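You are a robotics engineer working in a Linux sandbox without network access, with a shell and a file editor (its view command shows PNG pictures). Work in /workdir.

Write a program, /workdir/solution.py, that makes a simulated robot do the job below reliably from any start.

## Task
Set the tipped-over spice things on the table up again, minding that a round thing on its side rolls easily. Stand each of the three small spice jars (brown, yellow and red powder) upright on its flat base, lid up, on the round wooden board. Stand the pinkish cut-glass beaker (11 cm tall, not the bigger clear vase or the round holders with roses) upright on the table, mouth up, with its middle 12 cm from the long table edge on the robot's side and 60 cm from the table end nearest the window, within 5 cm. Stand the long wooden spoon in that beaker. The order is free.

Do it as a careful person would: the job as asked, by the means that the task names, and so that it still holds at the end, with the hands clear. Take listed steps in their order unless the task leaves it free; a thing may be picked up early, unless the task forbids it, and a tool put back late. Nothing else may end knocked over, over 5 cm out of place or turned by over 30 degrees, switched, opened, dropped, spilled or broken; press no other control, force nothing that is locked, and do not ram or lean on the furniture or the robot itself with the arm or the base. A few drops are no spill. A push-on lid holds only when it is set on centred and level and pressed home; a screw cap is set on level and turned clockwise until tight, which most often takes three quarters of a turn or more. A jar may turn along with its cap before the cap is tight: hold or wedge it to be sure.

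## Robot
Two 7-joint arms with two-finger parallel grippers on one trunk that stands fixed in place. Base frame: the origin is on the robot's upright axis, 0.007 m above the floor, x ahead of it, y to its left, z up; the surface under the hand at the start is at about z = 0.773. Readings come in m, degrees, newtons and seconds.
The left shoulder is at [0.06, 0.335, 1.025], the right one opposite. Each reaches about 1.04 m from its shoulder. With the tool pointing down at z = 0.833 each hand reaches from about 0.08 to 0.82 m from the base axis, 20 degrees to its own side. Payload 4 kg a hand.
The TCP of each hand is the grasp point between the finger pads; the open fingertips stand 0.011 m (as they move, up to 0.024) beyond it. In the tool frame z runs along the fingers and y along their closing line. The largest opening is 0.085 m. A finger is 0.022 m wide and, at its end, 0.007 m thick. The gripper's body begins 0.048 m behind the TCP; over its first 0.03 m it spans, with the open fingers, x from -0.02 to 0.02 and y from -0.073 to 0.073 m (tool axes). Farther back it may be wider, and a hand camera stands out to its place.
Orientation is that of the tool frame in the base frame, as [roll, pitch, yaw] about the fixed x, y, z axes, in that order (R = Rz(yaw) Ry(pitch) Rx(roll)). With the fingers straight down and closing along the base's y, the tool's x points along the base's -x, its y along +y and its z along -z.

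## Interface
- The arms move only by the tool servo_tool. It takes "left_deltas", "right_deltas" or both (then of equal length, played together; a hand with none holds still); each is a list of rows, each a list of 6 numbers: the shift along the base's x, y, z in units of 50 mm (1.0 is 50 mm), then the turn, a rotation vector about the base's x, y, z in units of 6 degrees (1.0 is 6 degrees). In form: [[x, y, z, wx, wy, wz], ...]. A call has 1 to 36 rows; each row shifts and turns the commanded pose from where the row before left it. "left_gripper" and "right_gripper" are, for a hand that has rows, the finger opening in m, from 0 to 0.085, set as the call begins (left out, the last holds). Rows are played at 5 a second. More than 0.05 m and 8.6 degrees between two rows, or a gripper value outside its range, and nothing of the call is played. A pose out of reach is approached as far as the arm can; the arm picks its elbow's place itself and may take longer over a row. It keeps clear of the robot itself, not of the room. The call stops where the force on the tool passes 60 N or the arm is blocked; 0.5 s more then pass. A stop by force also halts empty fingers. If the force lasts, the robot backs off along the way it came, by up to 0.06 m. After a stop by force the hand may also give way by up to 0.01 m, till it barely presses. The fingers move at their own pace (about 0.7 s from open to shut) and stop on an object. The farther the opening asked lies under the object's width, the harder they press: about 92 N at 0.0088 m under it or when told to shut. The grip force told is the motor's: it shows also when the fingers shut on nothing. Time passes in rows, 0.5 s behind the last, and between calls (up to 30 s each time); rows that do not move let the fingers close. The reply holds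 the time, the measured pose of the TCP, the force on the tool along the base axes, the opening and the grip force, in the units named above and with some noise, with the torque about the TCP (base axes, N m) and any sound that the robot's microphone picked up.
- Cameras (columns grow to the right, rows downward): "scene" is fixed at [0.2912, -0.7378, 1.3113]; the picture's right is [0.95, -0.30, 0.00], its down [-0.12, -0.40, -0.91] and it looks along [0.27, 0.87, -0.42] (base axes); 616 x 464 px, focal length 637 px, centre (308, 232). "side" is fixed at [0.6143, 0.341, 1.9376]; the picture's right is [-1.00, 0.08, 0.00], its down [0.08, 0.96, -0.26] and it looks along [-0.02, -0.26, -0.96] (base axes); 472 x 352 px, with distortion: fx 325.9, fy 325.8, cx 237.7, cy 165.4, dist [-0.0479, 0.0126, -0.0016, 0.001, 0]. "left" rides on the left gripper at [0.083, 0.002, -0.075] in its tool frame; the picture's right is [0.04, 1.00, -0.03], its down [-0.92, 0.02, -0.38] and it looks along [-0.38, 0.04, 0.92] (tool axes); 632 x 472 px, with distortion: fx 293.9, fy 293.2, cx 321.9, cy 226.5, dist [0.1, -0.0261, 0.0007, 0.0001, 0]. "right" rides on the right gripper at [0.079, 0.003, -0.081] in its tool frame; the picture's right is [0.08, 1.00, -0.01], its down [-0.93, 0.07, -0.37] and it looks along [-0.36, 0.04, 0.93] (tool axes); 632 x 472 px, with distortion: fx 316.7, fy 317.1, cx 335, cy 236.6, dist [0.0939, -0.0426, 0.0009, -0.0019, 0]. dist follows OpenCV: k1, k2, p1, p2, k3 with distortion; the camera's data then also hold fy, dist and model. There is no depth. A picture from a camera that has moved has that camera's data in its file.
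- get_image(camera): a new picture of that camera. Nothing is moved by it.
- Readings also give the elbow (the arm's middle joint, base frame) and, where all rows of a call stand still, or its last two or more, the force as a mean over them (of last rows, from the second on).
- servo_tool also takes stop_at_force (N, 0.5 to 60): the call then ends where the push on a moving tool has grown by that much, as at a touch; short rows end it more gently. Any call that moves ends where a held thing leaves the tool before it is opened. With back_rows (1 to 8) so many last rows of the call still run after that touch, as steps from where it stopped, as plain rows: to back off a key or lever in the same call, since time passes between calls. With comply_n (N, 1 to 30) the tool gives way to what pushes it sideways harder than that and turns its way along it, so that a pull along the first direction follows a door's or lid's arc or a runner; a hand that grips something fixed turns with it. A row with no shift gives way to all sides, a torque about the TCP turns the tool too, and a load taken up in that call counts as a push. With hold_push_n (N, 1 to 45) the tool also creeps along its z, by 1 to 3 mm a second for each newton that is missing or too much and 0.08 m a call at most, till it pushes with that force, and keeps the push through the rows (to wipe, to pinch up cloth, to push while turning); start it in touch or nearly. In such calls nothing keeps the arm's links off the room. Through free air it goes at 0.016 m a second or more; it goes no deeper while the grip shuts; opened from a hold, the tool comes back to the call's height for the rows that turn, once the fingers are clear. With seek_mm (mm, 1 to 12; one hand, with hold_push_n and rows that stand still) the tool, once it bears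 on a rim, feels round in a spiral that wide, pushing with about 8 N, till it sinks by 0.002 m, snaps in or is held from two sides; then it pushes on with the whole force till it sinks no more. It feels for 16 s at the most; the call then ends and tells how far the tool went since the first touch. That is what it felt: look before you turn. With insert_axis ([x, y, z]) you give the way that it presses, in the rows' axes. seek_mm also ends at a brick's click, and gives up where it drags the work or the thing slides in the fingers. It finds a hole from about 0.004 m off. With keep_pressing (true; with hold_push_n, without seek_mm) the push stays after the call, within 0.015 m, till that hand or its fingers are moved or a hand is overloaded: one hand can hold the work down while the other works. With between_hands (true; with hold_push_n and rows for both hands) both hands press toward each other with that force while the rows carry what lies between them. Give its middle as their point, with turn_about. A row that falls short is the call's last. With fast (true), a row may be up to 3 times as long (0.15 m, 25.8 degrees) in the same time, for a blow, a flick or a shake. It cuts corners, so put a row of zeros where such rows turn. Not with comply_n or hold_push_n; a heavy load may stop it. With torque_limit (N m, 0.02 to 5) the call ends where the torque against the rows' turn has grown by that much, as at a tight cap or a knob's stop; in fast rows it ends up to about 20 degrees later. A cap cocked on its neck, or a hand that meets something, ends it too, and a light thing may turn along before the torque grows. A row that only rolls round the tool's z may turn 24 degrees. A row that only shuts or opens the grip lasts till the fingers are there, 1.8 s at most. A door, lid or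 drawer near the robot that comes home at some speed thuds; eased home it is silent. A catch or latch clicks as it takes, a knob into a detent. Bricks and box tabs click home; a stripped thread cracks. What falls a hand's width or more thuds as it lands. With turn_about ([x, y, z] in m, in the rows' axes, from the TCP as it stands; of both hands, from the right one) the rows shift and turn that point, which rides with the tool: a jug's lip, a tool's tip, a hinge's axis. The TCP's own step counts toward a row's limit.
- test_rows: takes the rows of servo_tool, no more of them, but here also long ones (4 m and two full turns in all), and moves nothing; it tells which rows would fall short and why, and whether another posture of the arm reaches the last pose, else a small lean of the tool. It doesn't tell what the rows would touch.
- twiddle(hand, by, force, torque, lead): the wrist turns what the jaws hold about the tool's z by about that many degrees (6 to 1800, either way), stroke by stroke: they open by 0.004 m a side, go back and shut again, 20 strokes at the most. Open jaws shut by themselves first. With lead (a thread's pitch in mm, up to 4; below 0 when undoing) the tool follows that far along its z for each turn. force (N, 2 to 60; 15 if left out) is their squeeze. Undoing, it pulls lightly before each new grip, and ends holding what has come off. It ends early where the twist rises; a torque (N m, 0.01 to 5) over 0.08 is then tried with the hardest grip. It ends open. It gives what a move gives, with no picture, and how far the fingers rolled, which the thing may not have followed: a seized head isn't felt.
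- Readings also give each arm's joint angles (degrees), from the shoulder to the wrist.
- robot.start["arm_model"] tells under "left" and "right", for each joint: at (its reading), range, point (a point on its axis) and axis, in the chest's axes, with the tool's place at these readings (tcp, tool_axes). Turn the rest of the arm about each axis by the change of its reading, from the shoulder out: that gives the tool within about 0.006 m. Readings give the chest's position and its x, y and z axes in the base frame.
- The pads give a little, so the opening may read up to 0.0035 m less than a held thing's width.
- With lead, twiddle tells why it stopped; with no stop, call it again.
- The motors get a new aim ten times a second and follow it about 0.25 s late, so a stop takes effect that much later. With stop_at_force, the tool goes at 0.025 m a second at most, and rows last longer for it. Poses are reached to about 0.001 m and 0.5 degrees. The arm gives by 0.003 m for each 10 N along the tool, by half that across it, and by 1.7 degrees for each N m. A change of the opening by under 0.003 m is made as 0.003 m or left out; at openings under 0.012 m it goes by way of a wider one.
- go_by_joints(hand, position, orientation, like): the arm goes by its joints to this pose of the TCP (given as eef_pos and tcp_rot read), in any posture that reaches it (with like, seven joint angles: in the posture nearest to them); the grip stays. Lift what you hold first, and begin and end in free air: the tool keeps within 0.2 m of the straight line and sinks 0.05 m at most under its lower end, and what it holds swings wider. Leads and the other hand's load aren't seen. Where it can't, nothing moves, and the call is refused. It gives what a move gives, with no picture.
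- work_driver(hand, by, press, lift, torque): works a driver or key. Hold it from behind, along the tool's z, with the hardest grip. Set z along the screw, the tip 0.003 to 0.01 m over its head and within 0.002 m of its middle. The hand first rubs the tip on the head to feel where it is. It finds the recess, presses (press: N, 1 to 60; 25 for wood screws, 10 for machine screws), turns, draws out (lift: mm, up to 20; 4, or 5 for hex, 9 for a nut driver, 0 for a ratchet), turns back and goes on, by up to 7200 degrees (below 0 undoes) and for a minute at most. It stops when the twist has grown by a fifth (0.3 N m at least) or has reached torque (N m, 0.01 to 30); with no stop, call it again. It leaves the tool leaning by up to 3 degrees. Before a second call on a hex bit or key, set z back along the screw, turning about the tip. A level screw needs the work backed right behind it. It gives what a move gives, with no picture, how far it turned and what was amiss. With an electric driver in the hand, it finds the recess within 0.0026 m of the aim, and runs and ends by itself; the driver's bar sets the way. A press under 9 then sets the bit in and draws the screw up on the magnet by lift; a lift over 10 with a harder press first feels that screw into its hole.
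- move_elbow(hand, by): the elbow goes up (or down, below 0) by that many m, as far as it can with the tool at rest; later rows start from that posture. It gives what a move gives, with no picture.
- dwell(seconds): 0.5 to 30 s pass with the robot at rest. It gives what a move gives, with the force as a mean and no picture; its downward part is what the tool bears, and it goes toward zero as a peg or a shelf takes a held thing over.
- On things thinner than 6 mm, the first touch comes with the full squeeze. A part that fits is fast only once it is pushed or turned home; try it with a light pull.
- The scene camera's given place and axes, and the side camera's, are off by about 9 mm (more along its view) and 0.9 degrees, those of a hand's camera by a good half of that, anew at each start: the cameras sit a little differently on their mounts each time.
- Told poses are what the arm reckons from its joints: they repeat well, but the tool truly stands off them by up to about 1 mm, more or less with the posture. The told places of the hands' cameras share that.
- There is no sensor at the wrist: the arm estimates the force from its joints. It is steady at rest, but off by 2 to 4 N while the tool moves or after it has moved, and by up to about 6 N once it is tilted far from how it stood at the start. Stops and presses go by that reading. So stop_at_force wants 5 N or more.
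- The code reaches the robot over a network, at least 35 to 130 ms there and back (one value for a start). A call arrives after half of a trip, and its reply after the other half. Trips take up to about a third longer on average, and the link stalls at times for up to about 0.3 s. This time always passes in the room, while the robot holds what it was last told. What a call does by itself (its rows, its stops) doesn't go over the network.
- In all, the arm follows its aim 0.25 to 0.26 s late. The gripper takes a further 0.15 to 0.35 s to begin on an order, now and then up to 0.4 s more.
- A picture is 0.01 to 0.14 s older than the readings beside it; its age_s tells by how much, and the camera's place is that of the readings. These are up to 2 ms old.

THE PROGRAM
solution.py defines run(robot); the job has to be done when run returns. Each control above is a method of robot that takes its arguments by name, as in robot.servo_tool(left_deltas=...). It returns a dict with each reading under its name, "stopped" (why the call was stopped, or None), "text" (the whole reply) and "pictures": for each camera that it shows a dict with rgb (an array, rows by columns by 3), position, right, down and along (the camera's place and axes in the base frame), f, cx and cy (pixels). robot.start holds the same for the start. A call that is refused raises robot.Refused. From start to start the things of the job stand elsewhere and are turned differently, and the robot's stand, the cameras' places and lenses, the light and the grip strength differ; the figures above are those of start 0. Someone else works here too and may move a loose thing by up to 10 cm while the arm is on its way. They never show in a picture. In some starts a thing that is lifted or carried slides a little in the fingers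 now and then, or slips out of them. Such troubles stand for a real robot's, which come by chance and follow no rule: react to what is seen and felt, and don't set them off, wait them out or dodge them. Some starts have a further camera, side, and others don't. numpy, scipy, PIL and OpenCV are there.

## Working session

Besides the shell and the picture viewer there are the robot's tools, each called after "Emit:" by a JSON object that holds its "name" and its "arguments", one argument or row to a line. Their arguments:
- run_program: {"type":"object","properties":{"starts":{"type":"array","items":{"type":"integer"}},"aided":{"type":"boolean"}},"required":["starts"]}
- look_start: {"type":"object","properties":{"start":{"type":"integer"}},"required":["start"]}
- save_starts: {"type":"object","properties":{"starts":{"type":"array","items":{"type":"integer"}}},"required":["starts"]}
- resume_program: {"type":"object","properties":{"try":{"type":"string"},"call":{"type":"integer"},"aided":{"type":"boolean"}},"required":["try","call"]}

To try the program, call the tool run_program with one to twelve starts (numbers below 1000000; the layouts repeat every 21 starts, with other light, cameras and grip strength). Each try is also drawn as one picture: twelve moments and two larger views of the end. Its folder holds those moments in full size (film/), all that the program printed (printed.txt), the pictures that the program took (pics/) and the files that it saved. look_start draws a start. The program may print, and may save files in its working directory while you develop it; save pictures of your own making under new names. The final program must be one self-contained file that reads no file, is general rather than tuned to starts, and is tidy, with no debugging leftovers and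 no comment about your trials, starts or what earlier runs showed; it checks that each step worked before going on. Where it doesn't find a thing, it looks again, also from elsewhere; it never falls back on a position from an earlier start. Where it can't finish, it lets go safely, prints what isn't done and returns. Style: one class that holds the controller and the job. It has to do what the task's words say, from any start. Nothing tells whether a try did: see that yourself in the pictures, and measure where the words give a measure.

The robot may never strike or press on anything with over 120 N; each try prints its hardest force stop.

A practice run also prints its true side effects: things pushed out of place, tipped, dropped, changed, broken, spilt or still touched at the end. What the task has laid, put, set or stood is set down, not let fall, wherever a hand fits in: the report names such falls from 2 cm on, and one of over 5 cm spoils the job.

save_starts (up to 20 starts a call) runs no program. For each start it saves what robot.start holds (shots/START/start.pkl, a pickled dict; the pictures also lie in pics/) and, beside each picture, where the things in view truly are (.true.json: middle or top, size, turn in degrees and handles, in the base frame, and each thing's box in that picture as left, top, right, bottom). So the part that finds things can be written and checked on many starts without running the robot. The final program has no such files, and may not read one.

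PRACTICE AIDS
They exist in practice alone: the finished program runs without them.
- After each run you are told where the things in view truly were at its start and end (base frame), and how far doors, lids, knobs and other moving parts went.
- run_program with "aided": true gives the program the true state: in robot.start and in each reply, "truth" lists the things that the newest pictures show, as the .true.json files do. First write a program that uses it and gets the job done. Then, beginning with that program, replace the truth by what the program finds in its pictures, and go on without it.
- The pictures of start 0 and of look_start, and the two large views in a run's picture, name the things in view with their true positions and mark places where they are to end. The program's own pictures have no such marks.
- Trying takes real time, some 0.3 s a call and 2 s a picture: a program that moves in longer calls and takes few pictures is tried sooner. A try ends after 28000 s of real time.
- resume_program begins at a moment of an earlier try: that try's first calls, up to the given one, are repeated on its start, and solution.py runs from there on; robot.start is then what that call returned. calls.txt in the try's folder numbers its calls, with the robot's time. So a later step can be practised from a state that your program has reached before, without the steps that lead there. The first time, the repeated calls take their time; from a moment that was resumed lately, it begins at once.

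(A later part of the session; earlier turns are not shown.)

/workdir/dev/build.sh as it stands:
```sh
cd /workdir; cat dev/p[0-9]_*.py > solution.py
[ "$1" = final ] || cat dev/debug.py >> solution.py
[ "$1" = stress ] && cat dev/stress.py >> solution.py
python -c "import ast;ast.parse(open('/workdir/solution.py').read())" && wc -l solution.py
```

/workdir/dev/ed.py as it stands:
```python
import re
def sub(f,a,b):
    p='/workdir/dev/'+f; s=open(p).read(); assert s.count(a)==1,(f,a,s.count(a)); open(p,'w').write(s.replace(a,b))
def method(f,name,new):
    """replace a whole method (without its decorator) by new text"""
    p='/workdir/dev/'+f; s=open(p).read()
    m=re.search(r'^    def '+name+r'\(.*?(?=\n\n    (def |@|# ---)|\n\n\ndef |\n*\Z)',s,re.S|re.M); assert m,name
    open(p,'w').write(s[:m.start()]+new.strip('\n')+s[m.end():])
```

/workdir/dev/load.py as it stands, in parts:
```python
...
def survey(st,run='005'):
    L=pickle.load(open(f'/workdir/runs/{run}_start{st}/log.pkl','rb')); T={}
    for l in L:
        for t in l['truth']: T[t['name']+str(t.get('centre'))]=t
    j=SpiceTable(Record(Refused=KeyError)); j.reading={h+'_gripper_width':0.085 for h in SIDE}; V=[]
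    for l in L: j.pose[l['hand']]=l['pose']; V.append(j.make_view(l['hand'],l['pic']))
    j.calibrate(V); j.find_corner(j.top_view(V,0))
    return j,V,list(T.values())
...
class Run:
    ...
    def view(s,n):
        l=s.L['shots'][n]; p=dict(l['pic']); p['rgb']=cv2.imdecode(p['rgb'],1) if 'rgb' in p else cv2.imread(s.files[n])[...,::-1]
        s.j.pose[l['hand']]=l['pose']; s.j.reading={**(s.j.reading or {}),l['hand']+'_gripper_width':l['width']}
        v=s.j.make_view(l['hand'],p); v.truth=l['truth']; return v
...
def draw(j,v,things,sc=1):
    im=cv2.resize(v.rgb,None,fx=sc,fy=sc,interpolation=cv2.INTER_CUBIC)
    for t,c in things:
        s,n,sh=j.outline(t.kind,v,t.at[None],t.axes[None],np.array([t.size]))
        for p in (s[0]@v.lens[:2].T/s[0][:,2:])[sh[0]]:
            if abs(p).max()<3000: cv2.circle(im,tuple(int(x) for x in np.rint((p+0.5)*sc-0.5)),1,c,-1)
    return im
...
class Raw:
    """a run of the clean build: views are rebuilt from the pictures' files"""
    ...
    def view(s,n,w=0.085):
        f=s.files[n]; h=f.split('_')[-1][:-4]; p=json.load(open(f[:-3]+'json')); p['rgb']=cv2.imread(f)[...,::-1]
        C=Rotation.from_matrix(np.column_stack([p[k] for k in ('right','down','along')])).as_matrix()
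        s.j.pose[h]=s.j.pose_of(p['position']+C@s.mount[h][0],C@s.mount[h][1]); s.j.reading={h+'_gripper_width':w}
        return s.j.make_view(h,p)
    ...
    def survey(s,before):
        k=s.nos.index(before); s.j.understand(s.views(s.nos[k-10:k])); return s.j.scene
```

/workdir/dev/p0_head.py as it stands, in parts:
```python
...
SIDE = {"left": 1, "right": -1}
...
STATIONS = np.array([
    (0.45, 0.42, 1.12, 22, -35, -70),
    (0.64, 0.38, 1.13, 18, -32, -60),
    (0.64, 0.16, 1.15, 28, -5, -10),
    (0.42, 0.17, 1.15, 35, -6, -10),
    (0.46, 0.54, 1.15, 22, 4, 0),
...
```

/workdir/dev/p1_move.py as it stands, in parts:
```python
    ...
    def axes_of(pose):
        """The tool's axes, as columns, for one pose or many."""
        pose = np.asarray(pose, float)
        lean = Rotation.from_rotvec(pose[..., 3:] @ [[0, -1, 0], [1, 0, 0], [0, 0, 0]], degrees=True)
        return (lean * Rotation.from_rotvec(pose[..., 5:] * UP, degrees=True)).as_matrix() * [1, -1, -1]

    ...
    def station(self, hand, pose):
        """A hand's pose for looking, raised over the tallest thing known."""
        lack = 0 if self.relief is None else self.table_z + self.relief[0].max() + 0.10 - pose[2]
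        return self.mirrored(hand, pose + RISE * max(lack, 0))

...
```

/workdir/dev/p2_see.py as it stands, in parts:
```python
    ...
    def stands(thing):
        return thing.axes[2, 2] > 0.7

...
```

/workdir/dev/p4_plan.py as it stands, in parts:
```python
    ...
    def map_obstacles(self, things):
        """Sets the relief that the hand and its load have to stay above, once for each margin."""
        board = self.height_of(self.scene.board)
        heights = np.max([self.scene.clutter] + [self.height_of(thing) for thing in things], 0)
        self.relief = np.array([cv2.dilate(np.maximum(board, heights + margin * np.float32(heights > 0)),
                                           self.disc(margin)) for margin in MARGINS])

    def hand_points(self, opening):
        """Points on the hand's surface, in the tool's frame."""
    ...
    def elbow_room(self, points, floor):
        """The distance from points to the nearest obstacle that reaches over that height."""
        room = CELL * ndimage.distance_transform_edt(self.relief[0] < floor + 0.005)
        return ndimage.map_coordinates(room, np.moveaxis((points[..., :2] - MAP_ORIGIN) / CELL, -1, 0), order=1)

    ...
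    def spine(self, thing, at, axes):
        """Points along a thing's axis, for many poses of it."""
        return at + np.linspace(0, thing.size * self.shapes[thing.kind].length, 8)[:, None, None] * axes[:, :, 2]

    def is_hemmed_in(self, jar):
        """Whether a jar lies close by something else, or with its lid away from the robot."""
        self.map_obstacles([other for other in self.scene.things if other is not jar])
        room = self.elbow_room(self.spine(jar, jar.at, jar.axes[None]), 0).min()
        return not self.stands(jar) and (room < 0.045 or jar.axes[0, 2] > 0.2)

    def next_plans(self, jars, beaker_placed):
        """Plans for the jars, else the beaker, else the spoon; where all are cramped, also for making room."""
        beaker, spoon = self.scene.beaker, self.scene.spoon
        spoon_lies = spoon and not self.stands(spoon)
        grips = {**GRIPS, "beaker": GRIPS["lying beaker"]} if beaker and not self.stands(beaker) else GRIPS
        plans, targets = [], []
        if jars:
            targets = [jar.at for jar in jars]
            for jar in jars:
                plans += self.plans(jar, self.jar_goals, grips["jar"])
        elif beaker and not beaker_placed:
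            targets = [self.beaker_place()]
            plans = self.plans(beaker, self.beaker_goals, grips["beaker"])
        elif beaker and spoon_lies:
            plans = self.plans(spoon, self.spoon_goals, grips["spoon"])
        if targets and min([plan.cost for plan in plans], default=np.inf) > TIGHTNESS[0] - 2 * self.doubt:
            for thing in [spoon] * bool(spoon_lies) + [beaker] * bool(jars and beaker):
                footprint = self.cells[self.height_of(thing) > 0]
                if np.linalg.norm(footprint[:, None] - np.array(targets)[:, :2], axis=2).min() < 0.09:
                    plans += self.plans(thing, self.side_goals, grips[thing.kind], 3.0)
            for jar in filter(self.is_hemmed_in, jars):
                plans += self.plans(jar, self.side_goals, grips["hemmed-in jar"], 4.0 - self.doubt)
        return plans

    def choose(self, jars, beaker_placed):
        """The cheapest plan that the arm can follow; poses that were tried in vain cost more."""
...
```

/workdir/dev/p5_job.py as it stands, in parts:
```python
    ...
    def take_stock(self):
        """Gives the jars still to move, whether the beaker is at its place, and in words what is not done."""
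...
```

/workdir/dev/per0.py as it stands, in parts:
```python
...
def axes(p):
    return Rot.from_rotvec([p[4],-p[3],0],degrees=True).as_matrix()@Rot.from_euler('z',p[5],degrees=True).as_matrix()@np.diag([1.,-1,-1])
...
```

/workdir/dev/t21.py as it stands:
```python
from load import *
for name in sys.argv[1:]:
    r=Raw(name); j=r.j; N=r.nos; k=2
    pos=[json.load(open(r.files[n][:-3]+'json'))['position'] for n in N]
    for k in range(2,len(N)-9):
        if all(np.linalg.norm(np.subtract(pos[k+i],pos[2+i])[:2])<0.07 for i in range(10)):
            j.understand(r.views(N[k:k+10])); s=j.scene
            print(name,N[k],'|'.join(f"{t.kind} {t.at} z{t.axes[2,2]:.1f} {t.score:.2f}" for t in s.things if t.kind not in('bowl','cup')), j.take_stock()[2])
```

View /tmp/a.png

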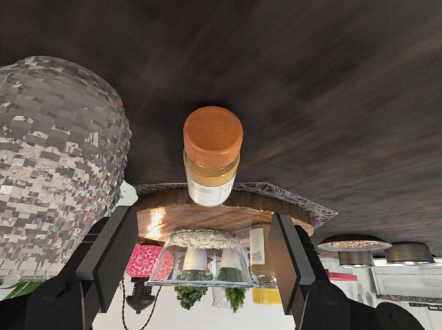

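```bash
cd /workdir/dev && python t21.py 016_start111 | cut -c1-220; cd ..; sh dev/build.sh final; awk 'length>120' solution.py
```

```text
016_start111 9 jar [ 0.728 -0.149  0.794] z0.0 0.95|jar [ 0.681 -0.005  0.794] z0.0 0.91|jar [0.683 0.105 0.794] z0.0 0.88|beaker [ 0.701 -0.278  0.773] z1.0 0.64|spoon [0.534 0.38  0.779] z0.0 1.06 ['standing 3 of the j
016_start111 79 jar [ 0.727 -0.149  0.794] z0.0 0.94|jar [ 0.681 -0.005  0.794] z0.0 0.90|jar [0.828 0.072 0.796] z1.0 0.70|beaker [ 0.701 -0.278  0.773] z1.0 0.63|spoon [0.534 0.379 0.779] z0.0 1.06 ['standing 2 of the 
016_start111 147 jar [ 0.727 -0.149  0.794] z0.0 0.94|jar [ 0.784 -0.001  0.797] z1.0 0.79|jar [0.828 0.072 0.796] z1.0 0.68|beaker [ 0.701 -0.278  0.773] z1.0 0.63|spoon [0.534 0.379 0.779] z0.0 1.07 ['standing 1 of the
016_start111 184 jar [ 0.728 -0.149  0.794] z0.0 0.95|jar [ 0.784 -0.001  0.797] z1.0 0.78|jar [0.829 0.072 0.796] z1.0 0.66|beaker [ 0.709 -0.28   0.773] z1.0 0.63|spoon [0.534 0.379 0.779] z0.0 1.06 ['standing 1 of the
016_start111 250 jar [ 0.799 -0.085  0.798] z1.0 0.86|jar [ 0.784 -0.001  0.797] z1.0 0.80|jar [0.829 0.072 0.796] z1.0 0.67|beaker [ 0.715 -0.284  0.773] z1.0 0.65|spoon [0.534 0.379 0.779] z0.0 1.06 ['standing the beak
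016_start111 304 jar [ 0.799 -0.085  0.798] z1.0 0.86|jar [ 0.784 -0.001  0.797] z1.0 0.80|jar [0.829 0.072 0.796] z1.0 0.67|beaker [ 0.548 -0.167  0.773] z1.0 0.70|spoon [0.534 0.38  0.779] z0.0 1.06 ['standing the spoo
016_start111 394 jar [ 0.799 -0.085  0.797] z1.0 0.84|jar [ 0.784 -0.001  0.797] z1.0 0.82|jar [0.828 0.072 0.796] z1.0 0.71|beaker [ 0.547 -0.166  0.773] z1.0 0.69|spoon [ 0.533 -0.154  0.79 ] z0.9 0.95 []
1168 solution.py
```

```bash
cd /workdir/dev && cat > t24.py <<'E'
from load import *
r=Raw('016_start111'); j=r.j
ims=[]
for n,ms in ((172,(172,)),(208,(208,210))):
    S=r.survey(n); j.can_follow=lambda *a:True
    for h in SIDE: j.pose[h]=j.station(h,STATIONS[0])
    jars,placed,_=j.take_stock(); p=j.choose(jars,placed); j.doubt+=1
    print(p.cost,p.grasp.opening,p.take,'beaker',S.beaker.at,S.beaker.size)
    print(sorted([(round(q.cost,1),q.thing.kind,q.grasp.opening) for q in j.next_plans(jars,placed)])[:6])
    for m in ms:
        v=r.view(m,p.grasp.opening); ims.append(draw(j,v,[(S.beaker,(0,255,0))]))
        if m==n: pose=j.pose['right'].copy(); print('pose',pose)
    A=j.axes_of(pose)
    sk=S.beaker.at+S.beaker.size*j.shapes['beaker'].skin
    for back in (0,0.015,0.04,0.085):
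        q=(sk-pose[:3]-back*A[:,2])@A; P=j.hand_points(p.grasp.opening)
        d=np.linalg.norm(q[:,None]-P,axis=2); a,b=np.unravel_index(d.argmin(),d.shape); print(back,d.min().round(4),q[a],P[b])
cv2.imwrite('/tmp/a.png',cv2.resize(np.hstack(ims)[...,::-1],None,fx=.75,fy=.75,interpolation=cv2.INTER_AREA))
E
python t24.py
```

```text
24.822841434623527 0.066 [   0.674   -0.187    0.801   28.442   20.397 -144.353] beaker [ 0.701 -0.278  0.773] 0.9927889019393491
[(np.float64(25.4), 'jar', 0.066), (np.float64(25.9), 'jar', 0.066), (np.float64(26.0), 'jar', 0.066), (np.float64(26.0), 'jar', 0.066), (np.float64(26.2), 'jar', 0.066), (np.float64(26.4), 'jar', 0.054)]
pose [   0.632   -0.217    0.869   28.418   20.32  -143.956]
0 0.0086 [-0.012 -0.055  0.002] [-0.011 -0.047 -0.001]
0.015 0.0013 [-0.004 -0.062 -0.024] [-0.004 -0.062 -0.023]
0.04 0.0013 [ 0.008 -0.065 -0.042] [ 0.007 -0.066 -0.042]
0.085 0.0012 [ 0.02  -0.067 -0.077] [ 0.02  -0.066 -0.077]
25.00564784543363 0.054 [ 0.674 -0.187  0.8   36.653 26.106 35.46 ] beaker [ 0.709 -0.281  0.773] 0.9920464230143886
[(np.float64(25.9), 'jar', 0.054), (np.float64(26.0), 'jar', 0.054), (np.float64(26.0), 'jar', 0.066), (np.float64(26.2), 'jar', 0.066), (np.float64(26.3), 'jar', 0.054), (np.float64(26.4), 'jar', 0.066)]
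pose [ 0.626 -0.221  0.86  36.734 25.857 35.587]
0 0.0199 [ 0.024  0.07  -0.007] [ 0.018  0.056 -0.02 ]
0.015 0.0118 [ 0.021  0.066 -0.015] [ 0.018  0.056 -0.02 ]
0.04 0.0022 [ 0.021  0.066 -0.04 ] [ 0.02   0.066 -0.042]
0.085 0.0008 [ 0.007  0.067 -0.077] [ 0.007  0.066 -0.077]
```

View /tmp/a.png

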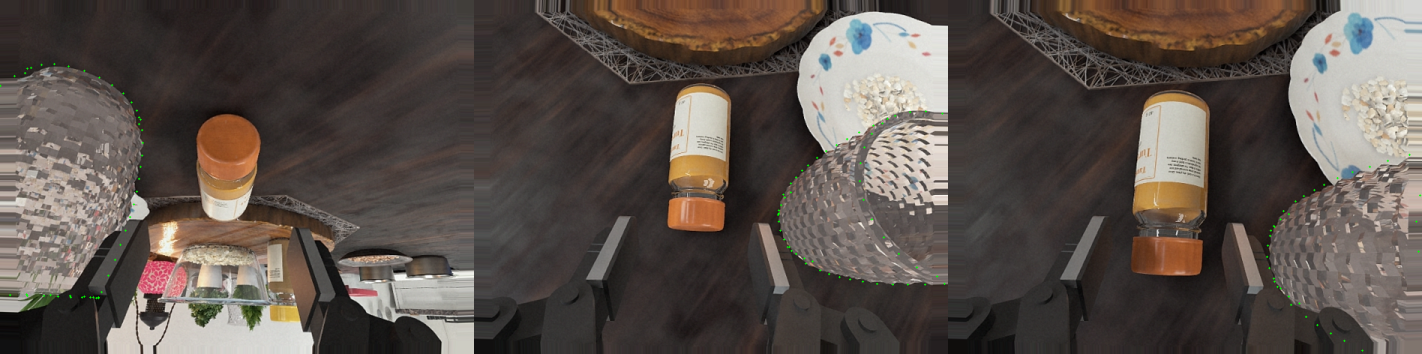

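```bash
cd /workdir && python - <<'E'
import sys; sys.path.insert(0,'dev')
from ed import *
sub('p4_plan.py','''            targets = [jar.at for jar in jars]
''','''            targets = [jar.at + along * jar.axes[:, 2] for jar in jars for along in (0, 0.05, 0.10)]
''')
method('p4_plan.py','is_hemmed_in','''
    def is_hemmed_in(self, jar):
        """Whether a jar lies with no room beside it for the fingers or the knuckles, or with its lid away."""
        self.map_obstacles([other for other in self.scene.things if other is not jar])
        low, high = (self.elbow_room(self.spine(jar, jar.at, jar.axes[None]), floor).min() for floor in (0, 0.07))
        return not self.stands(jar) and (low < 0.045 or high < 0.066 or jar.axes[0, 2] > 0.2)
''')
E
cd dev; python t24.py | grep -v "^0"; grep -h "^PLAN" ../runs/00[89]*/dbg.txt | awk '$4>6{print}' | cut -c1-150
```

```text
4.191099580201933 0.085 [ 0.701 -0.278  0.873 25.    -0.     0.   ] beaker [ 0.701 -0.278  0.773] 0.9927889019393491
[(np.float64(4.0), 'beaker', 0.085), (np.float64(4.4), 'beaker', 0.085), (np.float64(4.5), 'beaker', 0.085), (np.float64(4.6), 'beaker', 0.085), (np.float64(4.8), 'beaker', 0.085), (np.float64(4.8), 'beaker', 0.085)]
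pose [   0.632   -0.217    0.869   28.418   20.32  -143.956]
4.077296064908153 0.085 [ 0.709 -0.281  0.873 12.5   21.651 60.   ] beaker [ 0.709 -0.281  0.773] 0.9920464230143886
[(np.float64(4.0), 'jar', 0.051), (np.float64(4.3), 'beaker', 0.085), (np.float64(4.3), 'jar', 0.051), (np.float64(4.5), 'beaker', 0.085), (np.float64(4.7), 'beaker', 0.085), (np.float64(4.8), 'beaker', 0.085)]
pose [ 0.626 -0.221  0.86  36.734 25.857 35.587]
PLAN jar right 7.3 0.066 [ 0.537 -0.029  0.803 24.197  6.287 14.566] [  0.737  -0.011   0.865  65.     -0.    180.   ]
PLAN jar left 7.2 0.066 [  0.636   0.197   0.799  42.332 -15.263 -19.827] [   0.731    0.135    0.862   38.971   22.5   -150.   ]
PLAN jar right 8.4 0.066 [ 0.632 -0.084  0.797 40.99  36.672 41.818] [   0.768    0.022    0.862   24.749   24.749 -135.   ]
PLAN jar right 7.7 0.066 [   0.648   -0.151    0.808   28.122   20.836 -143.465] [ 0.777 -0.072  0.87  47.631 27.5   30.   ]
PLAN jar right 6.9 0.054 [ 0.596 -0.099  0.799 43.437 33.737 37.836] [   0.738    0.021    0.864   24.749   24.749 -135.   ]
PLAN jar right 6.7 0.066 [   0.709   -0.084    0.814   11.462    9.676 -139.831] [ 0.814 -0.01   0.876 64.952 37.5   30.   ]
PLAN jar right 7.3 0.066 [ 0.651 -0.181  0.799 36.553 26.247 35.681] [   0.796   -0.085    0.862   31.82    31.82  -135.   ]
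PLAN jar right 9.5 0.054 [ 0.65  -0.245  0.808 46.726 29.012 31.836] [   0.795   -0.153    0.873   24.749   24.749 -135.   ]
PLAN jar right 8.1 0.066 [ 0.667 -0.056  0.808 34.308 29.12  40.324] [   0.806    0.051    0.871   31.82    31.82  -135.   ]
```

```bash
cd /workdir && sh dev/build.sh final; awk 'length>120' solution.py
```

```text
1168 solution.py
```

Emit:
{"name": "run_program", "arguments": {
  "starts": [103,106,111,112,113,114,115,116,117,118,119,120]
}}

```text
start 103: the program ran to its end; ended at 696 s after 423 calls; force stops 0; side effects: none; picture: runs/018_start103/film.png
truly, at the start (base frame, m): cumin jar middle [0.546, -0.044, 0.791], turned -76.0 degrees; round wooden board middle [0.831, -0.027, 0.783], turned -90.0 degrees; turmeric jar middle [0.641, -0.218, 0.792], turned 126.0 degrees; paprika jar middle [0.664, 0.059, 0.822], turned 100.0 degrees; cut glass beaker middle [0.645, -0.285, 0.825], turned -97.0 degrees; table front strip top [0.5, -0.044, 0.77], turned -90.0 degrees; wooden spoon middle [0.503, 0.296, 0.778], turned -56.0 degrees; lid middle [0.664, 0.059, 0.866], turned 100.0 degrees; lid middle [0.502, -0.054, 0.791], turned -76.0 degrees
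truly, at the end (base frame, m): cumin jar middle [0.728, -0.026, 0.844], turned 75.0 degrees; round wooden board middle [0.831, -0.027, 0.783], turned -90.0 degrees; turmeric jar middle [0.754, -0.116, 0.844], turned -27.0 degrees; paprika jar middle [0.767, 0.048, 0.844], turned 130.0 degrees; cut glass beaker middle [0.49, -0.195, 0.825], turned -83.0 degrees; table front strip top [0.5, -0.044, 0.77], turned -90.0 degrees; wooden spoon middle [0.513, -0.226, 0.912], turned 129.0 degrees; lid middle [0.439, 0.612, 0.877], turned -105.0 degrees; masala tin middle [0.439, 0.612, 0.827], turned -105.0 degrees; steel snack bowl middle [0.677, 0.4, 0.792], turned -79.0 degrees
truly, parts that move: kitchen scale tare button slides from 0 (shut) to 2 (open) mm: -0 at the start, -0 to -0 on the way, -0 at the end
Looking again, since the beaker is no longer where it was.
All done.

start 106: the program ran to its end; ended at 1133 s after 598 calls; force stops 1, the hardest at 70 N; side effects: tea tin was pushed out of place; picture: runs/018_start106/film.png
truly, at the start (base frame, m): cumin jar middle [0.565, 0.051, 0.802], turned -71.0 degrees; round wooden board middle [0.877, 0.102, 0.793], turned -85.0 degrees; turmeric jar middle [0.668, -0.093, 0.802], turned -44.0 degrees; paprika jar middle [0.706, 0.177, 0.832], turned 96.0 degrees; cut glass beaker middle [0.715, -0.192, 0.835], turned -82.0 degrees; table front strip top [0.549, 0.059, 0.781], turned -85.0 degrees; wooden spoon middle [0.494, 0.451, 0.788], turned 10.0 degrees; lid middle [0.523, 0.277, 0.888], turned 65.0 degrees; masala tin middle [0.523, 0.277, 0.837], turned 65.0 degrees; lid middle [0.523, 0.037, 0.802], turned -71.0 degrees; lid middle [0.706, 0.177, 0.877], turned 96.0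 degrees
truly, at the end (base frame, m): cumin jar middle [0.775, 0.093, 0.855], turned -1.0 degrees; round wooden board middle [0.877, 0.102, 0.793], turned -85.0 degrees; turmeric jar middle [0.81, 0.001, 0.855], turned 86.0 degrees; paprika jar middle [0.81, 0.171, 0.855], turned 125.0 degrees; cut glass beaker middle [0.554, -0.088, 0.835], turned -21.0 degrees; table front strip top [0.549, 0.059, 0.781], turned -85.0 degrees; wooden spoon middle [0.442, 0.349, 0.902], turned 9.0 degrees; lid middle [0.449, 0.364, 0.888], turned 78.0 degrees; masala tin middle [0.449, 0.364, 0.837], turned 78.0 degrees; steel snack bowl middle [0.691, 0.539, 0.801], turned -128.0 degrees; saucer of chana dal middle [0.729, 0.392, 0.792], turned -116.0 degrees
truly, parts that move: kitchen scale tare button slides from 0 (shut) to 2 (open) mm: -0 at the start, -0 to -0 on the way, -0 at the end
Looking again, since the spoon is no longer where it was.
Looking again, since the spoon could not be set down.
Looking again, since what is left was not found or is out of reach.
Looking again, since what is left was not found or is out of reach.
Looking again, since what is left was not found or is out of reach.
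Looking again, since what is left was not found or is out of reach.
Looking again, since what is left was not found or is out of reach.
Not done: standing the spoon in the beaker.

start 111: the program ran to its end; ended at 598 s after 401 calls; force stops 0; side effects: none; picture: runs/018_start111/film.png
truly, at the start (base frame, m): cumin jar middle [0.632, -0.012, 0.794], turned -82.0 degrees; round wooden board middle [0.891, -0.005, 0.785], turned -90.0 degrees; turmeric jar middle [0.687, -0.178, 0.794], turned 125.0 degrees; paprika jar middle [0.639, 0.128, 0.793], turned -118.0 degrees; cut glass beaker middle [0.701, -0.278, 0.827], turned -89.0 degrees; table front strip top [0.56, -0.019, 0.772], turned -90.0 degrees; wooden spoon middle [0.494, 0.236, 0.78], turned 74.0 degrees; lid middle [0.501, -0.391, 0.88], turned 176.0 degrees; lid middle [0.599, 0.148, 0.793], turned -118.0 degrees; masala tin middle [0.501, -0.391, 0.829], turned 176.0 degrees; lid middle [0.588, -0.019, 0.794], turned -82.0 degrees; lid middle [0.65, -0.203, 0.794], turned 125.0 degrees
truly, at the end (base frame, m): cumin jar middle [0.782, -0.005, 0.846], turned 92.0 degrees; round wooden board middle [0.891, -0.005, 0.785], turned -90.0 degrees; turmeric jar middle [0.8, -0.086, 0.846], turned 31.0 degrees; paprika jar middle [0.827, 0.072, 0.846], turned 90.0 degrees; cut glass beaker middle [0.551, -0.167, 0.827], turned -31.0 degrees; table front strip top [0.56, -0.019, 0.772], turned -90.0 degrees; wooden spoon middle [0.584, -0.188, 0.913], turned 144.0 degrees; lid middle [0.501, -0.391, 0.88], turned 176.0 degrees; masala tin middle [0.501, -0.391, 0.829], turned 176.0 degrees; mug middle [0.626, 0.522, 0.82], turned 110.0 degrees
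truly, parts that move: kitchen scale tare button slides from 0 (shut) to 2 (open) mm: -0 at the start, -0 to -0 on the way, -0 at the end
All done.

start 112: the program ran to its end; ended at 570 s after 336 calls; force stops 0; side effects: none; picture: runs/018_start112/film.png
truly, at the start (base frame, m): cumin jar middle [0.602, -0.003, 0.803], turned -82.0 degrees; round wooden board middle [0.877, 0.009, 0.795], turned -91.0 degrees; turmeric jar middle [0.637, -0.16, 0.803], turned -54.0 degrees; paprika jar middle [0.64, 0.136, 0.803], turned -118.0 degrees; cut glass beaker middle [0.688, -0.262, 0.836], turned -98.0 degrees; table front strip top [0.546, -0.003, 0.782], turned -91.0 degrees; wooden spoon middle [0.557, 0.45, 0.79], turned -97.0 degrees; lid middle [0.479, -0.374, 0.889], turned 116.0 degrees; masala tin middle [0.479, -0.374, 0.838], turned 116.0 degrees; lid middle [0.601, -0.185, 0.802], turned -54.0 degrees; lid middle [0.558, -0.009, 0.802], turned -82.0 degrees
truly, at the end (base frame, m): cumin jar middle [0.767, 0.007, 0.856], turned 75.0 degrees; round wooden board middle [0.877, 0.009, 0.795], turned -91.0 degrees; turmeric jar middle [0.781, -0.073, 0.856], turned 90.0 degrees; paprika jar middle [0.814, 0.087, 0.856], turned 90.0 degrees; cut glass beaker middle [0.533, -0.152, 0.836], turned -99.0 degrees; table front strip top [0.546, -0.003, 0.782], turned -91.0 degrees; wooden spoon middle [0.562, -0.178, 0.923], turned 138.0 degrees; lid middle [0.479, -0.374, 0.889], turned 116.0 degrees; masala tin middle [0.479, -0.374, 0.838], turned 116.0 degrees
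truly, parts that move: kitchen scale tare button slides from 0 (shut) to 2 (open) mm: -0 at the start, -0 to -0 on the way, -0 at the end
All done.

start 113: the program ran to its end; ended at 680 s after 436 calls; force stops 0; side effects: none; picture: runs/018_start113/film.png
truly, at the start (base frame, m): cumin jar middle [0.563, 0.036, 0.796], turned -75.0 degrees; round wooden board middle [0.827, 0.104, 0.787], turned -84.0 degrees; turmeric jar middle [0.609, -0.097, 0.795], turned -47.0 degrees; paprika jar middle [0.653, 0.171, 0.826], turned 50.0 degrees; cut glass beaker middle [0.663, -0.179, 0.83], turned -87.0 degrees; table front strip top [0.5, 0.052, 0.774], turned -84.0 degrees; wooden spoon middle [0.408, 0.288, 0.782], turned 69.0 degrees; lid middle [0.576, -0.127, 0.795], turned -47.0 degrees; lid middle [0.577, -0.385, 0.882], turned -175.0 degrees; lid middle [0.653, 0.171, 0.87], turned 50.0 degrees; lid middle [0.52, 0.024, 0.796], turned -75.0 degrees; masala tin middle [0.577, -0.385, 0.831], turned -175.0 degrees
truly, at the end (base frame, m): cumin jar middle [0.725, 0.092, 0.848], turned 5.0 degrees; round wooden board middle [0.827, 0.104, 0.787], turned -84.0 degrees; turmeric jar middle [0.756, 0.0, 0.848], turned 110.0 degrees; paprika jar middle [0.747, 0.169, 0.848], turned 97.0 degrees; cut glass beaker middle [0.509, -0.1, 0.83], turned -117.0 degrees; table front strip top [0.5, 0.052, 0.774], turned -84.0 degrees; wooden spoon middle [0.54, -0.126, 0.918], turned 138.0 degrees; lid middle [0.577, -0.385, 0.882], turned -175.0 degrees; masala tin middle [0.577, -0.385, 0.831], turned -175.0 degrees; steel snack bowl middle [0.628, 0.53, 0.796], turned -122.0 degrees; kitchen scale tare button middle [0.552, 0.625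, 0.793], slid to -0.0 (shut 0.0, open 0.002)
truly, parts that move: kitchen scale tare button slides from 0 (shut) to 2 (open) mm: -0 at the start, -0 to -0 on the way, -0 at the end
Looking again, since the beaker is slipping out.
All done.

start 114: the program ran to its end; ended at 638 s after 406 calls; force stops 0; side effects: none; picture: runs/018_start114/film.png
truly, at the start (base frame, m): cumin jar middle [0.592, -0.03, 0.793], turned -81.0 degrees; round wooden board middle [0.881, -0.048, 0.785], turned -96.0 degrees; turmeric jar middle [0.634, -0.19, 0.794], turned -60.0 degrees; paprika jar middle [0.723, 0.051, 0.824], turned 81.0 degrees; cut glass beaker middle [0.666, -0.287, 0.827], turned -99.0 degrees; table front strip top [0.55, -0.028, 0.772], turned -96.0 degrees; wooden spoon middle [0.577, 0.332, 0.78], turned -74.0 degrees; lid middle [0.548, -0.036, 0.793], turned -81.0 degrees; lid middle [0.723, 0.051, 0.868], turned 81.0 degrees; lid middle [0.543, -0.462, 0.879], turned 32.0 degrees; lid middle [0.595, -0.212, 0.794], turned -60.0 degrees; masala tin middle [0.543, -0.462, 0.829], turned 32.0 degrees
truly, at the end (base frame, m): cumin jar middle [0.779, -0.036, 0.846], turned 75.0 degrees; round wooden board middle [0.881, -0.048, 0.785], turned -96.0 degrees; turmeric jar middle [0.794, -0.13, 0.846], turned 88.0 degrees; paprika jar middle [0.821, 0.033, 0.846], turned 81.0 degrees; cut glass beaker middle [0.525, -0.173, 0.827], turned -55.0 degrees; table front strip top [0.55, -0.028, 0.772], turned -96.0 degrees; wooden spoon middle [0.556, -0.197, 0.913], turned 140.0 degrees; lid middle [0.543, -0.462, 0.879], turned 32.0 degrees; masala tin middle [0.543, -0.462, 0.829], turned 32.0 degrees; lid middle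 [0.658, 0.601, 0.879], turned -106.0 degrees; masala tin middle [0.658, 0.601, 0.829], turned -106.0 degrees
truly, parts that move: kitchen scale tare button slides from 0 (shut) to 2 (open) mm: -0 at the start, -0 to -0 on the way, -0 at the end
All done.

start 115: the program ran to its end; ended at 486 s after 325 calls; force stops 0; side effects: none; picture: runs/018_start115/film.png
truly, at the start (base frame, m): cumin jar middle [0.553, -0.049, 0.796], turned -76.0 degrees; round wooden board middle [0.846, -0.013, 0.787], turned -89.0 degrees; turmeric jar middle [0.62, -0.182, 0.795], turned -53.0 degrees; paprika jar middle [0.68, 0.07, 0.826], turned -89.0 degrees; cut glass beaker middle [0.662, -0.288, 0.83], turned -90.0 degrees; table front strip top [0.516, -0.033, 0.774], turned -89.0 degrees; wooden spoon middle [0.54, 0.141, 0.782], turned -98.0 degrees; lid middle [0.68, 0.07, 0.87], turned -89.0 degrees; lid middle [0.51, -0.06, 0.796], turned -76.0 degrees; lid middle [0.584, -0.208, 0.795], turned -53.0 degrees; lid middle [0.552, -0.469, 0.882], turned -178.0 degrees; lid middle [0.466, 0.484, 0.882], turned 7.0 degrees; masala tin middle [0.466, 0.484, 0.831], turned 7.0 degrees; masala tin middle [0.552, -0.469, 0.831], turned -178.0 degrees; saucer of chana dal middle [0.733, 0.284, 0.785], turned -93.0 degrees
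truly, at the end (base frame, m): cumin jar middle [0.741, -0.013, 0.848], turned 15.0 degrees; round wooden board middle [0.846, -0.013, 0.787], turned -89.0 degrees; turmeric jar middle [0.76, -0.089, 0.848], turned 90.0 degrees; paprika jar middle [0.78, 0.061, 0.848], turned -59.0 degrees; cut glass beaker middle [0.508, -0.176, 0.83], turned -90.0 degrees; table front strip top [0.516, -0.033, 0.774], turned -89.0 degrees; wooden spoon middle [0.535, -0.206, 0.918], turned 129.0 degrees; lid middle [0.466, 0.484, 0.882], turned 7.0 degrees; lid middle [0.552, -0.469, 0.882], turned -178.0 degrees; masala tin middle [0.466, 0.484, 0.831], turned 7.0 degrees; masala tin middle [0.552, -0.469, 0.831], turned -178.0 degrees; steel snack bowl middle [0.662, 0.412, 0.795], turned -93.0 degrees
truly, parts that move: kitchen scale tare button slides from 0 (shut) to 2 (open) mm: -0 at the start, -0 to -0 on the way, -0 at the end
All done.

start 116: the program ran to its end; ended at 786 s after 427 calls; force stops 0; side effects: none; picture: runs/018_start116/film.png
truly, at the start (base frame, m): cumin jar middle [0.585, -0.067, 0.809], turned -100.0 degrees; round wooden board middle [0.839, -0.065, 0.801], turned -96.0 degrees; turmeric jar middle [0.611, -0.199, 0.809], turned -60.0 degrees; paprika jar middle [0.685, 0.04, 0.839], turned 96.0 degrees; cut glass beaker middle [0.616, -0.302, 0.842], turned -78.0 degrees; table front strip top [0.508, -0.048, 0.788], turned -96.0 degrees; wooden spoon middle [0.637, 0.111, 0.796], turned 87.0 degrees; lid middle [0.685, 0.04, 0.884], turned 96.0 degrees; lid middle [0.541, -0.059, 0.809], turned -100.0 degrees; lid middle [0.572, -0.221, 0.808], turned -60.0 degrees
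truly, at the end (base frame, m): cumin jar middle [0.734, -0.054, 0.862], turned 50.0 degrees; round wooden board middle [0.839, -0.065, 0.801], turned -96.0 degrees; turmeric jar middle [0.753, -0.15, 0.862], turned 90.0 degrees; paprika jar middle [0.785, 0.015, 0.862], turned 125.0 degrees; cut glass beaker middle [0.484, -0.198, 0.842], turned -65.0 degrees; table front strip top [0.508, -0.048, 0.788], turned -96.0 degrees; wooden spoon middle [0.511, -0.226, 0.929], turned 130.0 degrees
truly, parts that move: kitchen scale tare button slides from 0 (shut) to 2 (open) mm: -0 at the start, -0 to -0 on the way, -0 at the end
Looking again, since the beaker is no longer where it was.
Looking again, since the beaker is no longer where it was.
All done.

start 117: the program ran to its end; ended at 515 s after 330 calls; force stops 0; side effects: none; picture: runs/018_start117/film.png
truly, at the start (base frame, m): cumin jar middle [0.599, -0.085, 0.805], turned -82.0 degrees; round wooden board middle [0.908, -0.089, 0.796], turned -94.0 degrees; turmeric jar middle [0.659, -0.226, 0.805], turned -57.0 degrees; paprika jar middle [0.746, 0.008, 0.835], turned 77.0 degrees; cut glass beaker middle [0.705, -0.327, 0.838], turned -102.0 degrees; table front strip top [0.577, -0.08, 0.784], turned -94.0 degrees; wooden spoon middle [0.563, 0.181, 0.791], turned 76.0 degrees; lid middle [0.555, -0.091, 0.805], turned -82.0 degrees; lid middle [0.621, -0.25, 0.804], turned -57.0 degrees
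truly, at the end (base frame, m): cumin jar middle [0.8, -0.083, 0.858], turned 58.0 degrees; round wooden board middle [0.908, -0.089, 0.796], turned -94.0 degrees; turmeric jar middle [0.824, -0.176, 0.858], turned 89.0 degrees; paprika jar middle [0.85, -0.014, 0.858], turned 47.0 degrees; cut glass beaker middle [0.556, -0.222, 0.838], turned -131.0 degrees; table front strip top [0.577, -0.08, 0.784], turned -94.0 degrees; wooden spoon middle [0.582, -0.251, 0.925], turned 129.0 degrees; lid middle [0.581, 0.502, 0.891], turned 88.0 degrees; masala tin middle [0.581, 0.502, 0.84], turned 88.0 degrees
truly, parts that move: kitchen scale tare button slides from 0 (shut) to 2 (open) mm: -0 at the start, -0 to -0 on the way, -0 at the end
All done.

start 118: the program ran to its end; ended at 596 s after 376 calls; force stops 0; side effects: none; picture: runs/018_start118/film.png
truly, at the start (base frame, m): cumin jar middle [0.607, -0.046, 0.797], turned -82.0 degrees; round wooden board middle [0.862, -0.034, 0.788], turned -91.0 degrees; turmeric jar middle [0.676, -0.237, 0.797], turned 116.0 degrees; paprika jar middle [0.699, 0.056, 0.827], turned 89.0 degrees; cut glass beaker middle [0.667, -0.304, 0.831], turned -106.0 degrees; table front strip top [0.531, -0.041, 0.776], turned -91.0 degrees; wooden spoon middle [0.498, 0.033, 0.783], turned 113.0 degrees; lid middle [0.607, 0.155, 0.883], turned -90.0 degrees; tumbler middle [0.45, -0.405, 0.821], turned 17.0 degrees; lid middle [0.563, -0.052, 0.797], turned -82.0 degrees; masala tin middle [0.607, 0.155, 0.832], turned -90.0 degrees; lid middle [0.636, -0.256, 0.797], turned 116.0 degrees; lid middle [0.699, 0.056, 0.871], turned 89.0 degrees
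truly, at the end (base frame, m): cumin jar middle [0.751, -0.036, 0.849], turned 69.0 degrees; round wooden board middle [0.862, -0.034, 0.788], turned -91.0 degrees; turmeric jar middle [0.787, -0.129, 0.849], turned -67.0 degrees; paprika jar middle [0.797, 0.038, 0.849], turned 13.0 degrees; cut glass beaker middle [0.515, -0.187, 0.831], turned -75.0 degrees; table front strip top [0.531, -0.041, 0.776], turned -91.0 degrees; wooden spoon middle [0.544, -0.213, 0.918], turned 139.0 degrees; tumbler middle [0.45, -0.405, 0.821], turned 17.0 degrees; lid middle [0.607, 0.155, 0.883], turned -90.0 degrees
truly, parts that move: kitchen scale tare button slides from 0 (shut) to 2 (open) mm: -0 at the start, -0 to -0 on the way, -0 at the end
All done.

start 119: the program ran to its end; ended at 760 s after 463 calls; force stops 0; side effects: none; picture: runs/018_start119/film.png
truly, at the start (base frame, m): cumin jar middle [0.577, 0.049, 0.795], turned -76.0 degrees; round wooden board middle [0.892, 0.072, 0.786], turned -88.0 degrees; turmeric jar middle [0.695, -0.098, 0.795], turned -51.0 degrees; paprika jar middle [0.72, 0.149, 0.825], turned 71.0 degrees; cut glass beaker middle [0.707, -0.194, 0.828], turned -102.0 degrees; table front strip top [0.562, 0.048, 0.774], turned -88.0 degrees; wooden spoon middle [0.468, 0.435, 0.781], turned -103.0 degrees; lid middle [0.628, 0.288, 0.881], turned 2.0 degrees; masala tin middle [0.628, 0.288, 0.83], turned 2.0 degrees; lid middle [0.66, -0.126, 0.795], turned -51.0 degrees; lid middle [0.534, 0.038, 0.794], turned -76.0 degrees; lid middle [0.72, 0.149, 0.87], turned 71.0 degrees
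truly, at the end (base frame, m): cumin jar middle [0.78, 0.067, 0.848], turned 75.0 degrees; round wooden board middle [0.892, 0.072, 0.786], turned -88.0 degrees; turmeric jar middle [0.813, -0.022, 0.848], turned 97.0 degrees; paprika jar middle [0.819, 0.153, 0.848], turned 11.0 degrees; cut glass beaker middle [0.551, -0.104, 0.828], turned 112.0 degrees; table front strip top [0.562, 0.048, 0.774], turned -88.0 degrees; wooden spoon middle [0.586, -0.12, 0.915], turned 153.0 degrees; lid middle [0.628, 0.288, 0.881], turned 2.0 degrees; masala tin middle [0.628, 0.288, 0.83], turned 2.0 degrees; lid middle [0.538, 0.726, 0.881], turned 146.0 degrees
truly, parts that move: kitchen scale tare button slides from 0 (shut) to 2 (open) mm: -0 at the start, -0 to -0 on the way, -0 at the end
Looking again, since the beaker is slipping out.
Looking again, since the arm was stopped: stopped in row 6 (right hand): the held thing left the tool; the commanded pose is now the measured one.
Looking again, since the jar is slipping out.
All done.

start 120: the program ran to its end; ended at 599 s after 379 calls; force stops 0; side effects: none; picture: runs/018_start120/film.png
truly, at the start (base frame, m): cumin jar middle [0.614, 0.101, 0.803], turned -83.0 degrees; round wooden board middle [0.893, 0.141, 0.794], turned -85.0 degrees; turmeric jar middle [0.665, -0.056, 0.803], turned -47.0 degrees; paprika jar middle [0.632, 0.241, 0.803], turned -103.0 degrees; cut glass beaker middle [0.727, -0.146, 0.837], turned -68.0 degrees; table front strip top [0.565, 0.096, 0.782], turned -85.0 degrees; wooden spoon middle [0.539, 0.179, 0.79], turned -11.0 degrees; lid middle [0.548, -0.262, 0.889], turned -131.0 degrees; masala tin middle [0.548, -0.262, 0.838],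 turned -131.0 degrees; lid middle [0.632, -0.086, 0.802], turned -47.0 degrees
truly, at the end (base frame, m): cumin jar middle [0.791, 0.135, 0.856], turned 90.0 degrees; round wooden board middle [0.893, 0.141, 0.794], turned -85.0 degrees; turmeric jar middle [0.812, 0.058, 0.856], turned 89.0 degrees; paprika jar middle [0.822, 0.218, 0.856], turned 60.0 degrees; cut glass beaker middle [0.555, -0.046, 0.837], turned -37.0 degrees; table front strip top [0.565, 0.096, 0.782], turned -85.0 degrees; wooden spoon middle [0.594, -0.055, 0.925], turned 164.0 degrees; lid middle [0.548, -0.262, 0.889], turned -131.0 degrees; tumbler middle [0.467, 0.398, 0.831], turned -41.0 degrees; masala tin middle [0.548, -0.262, 0.838], turned -131.0 degrees
truly, parts that move: kitchen scale tare button slides from 0 (shut) to 2 (open) mm: -0 at the start, -0 to -0 on the way, -0 at the end
Looking again, since the beaker is no longer where it was.
All done.
```

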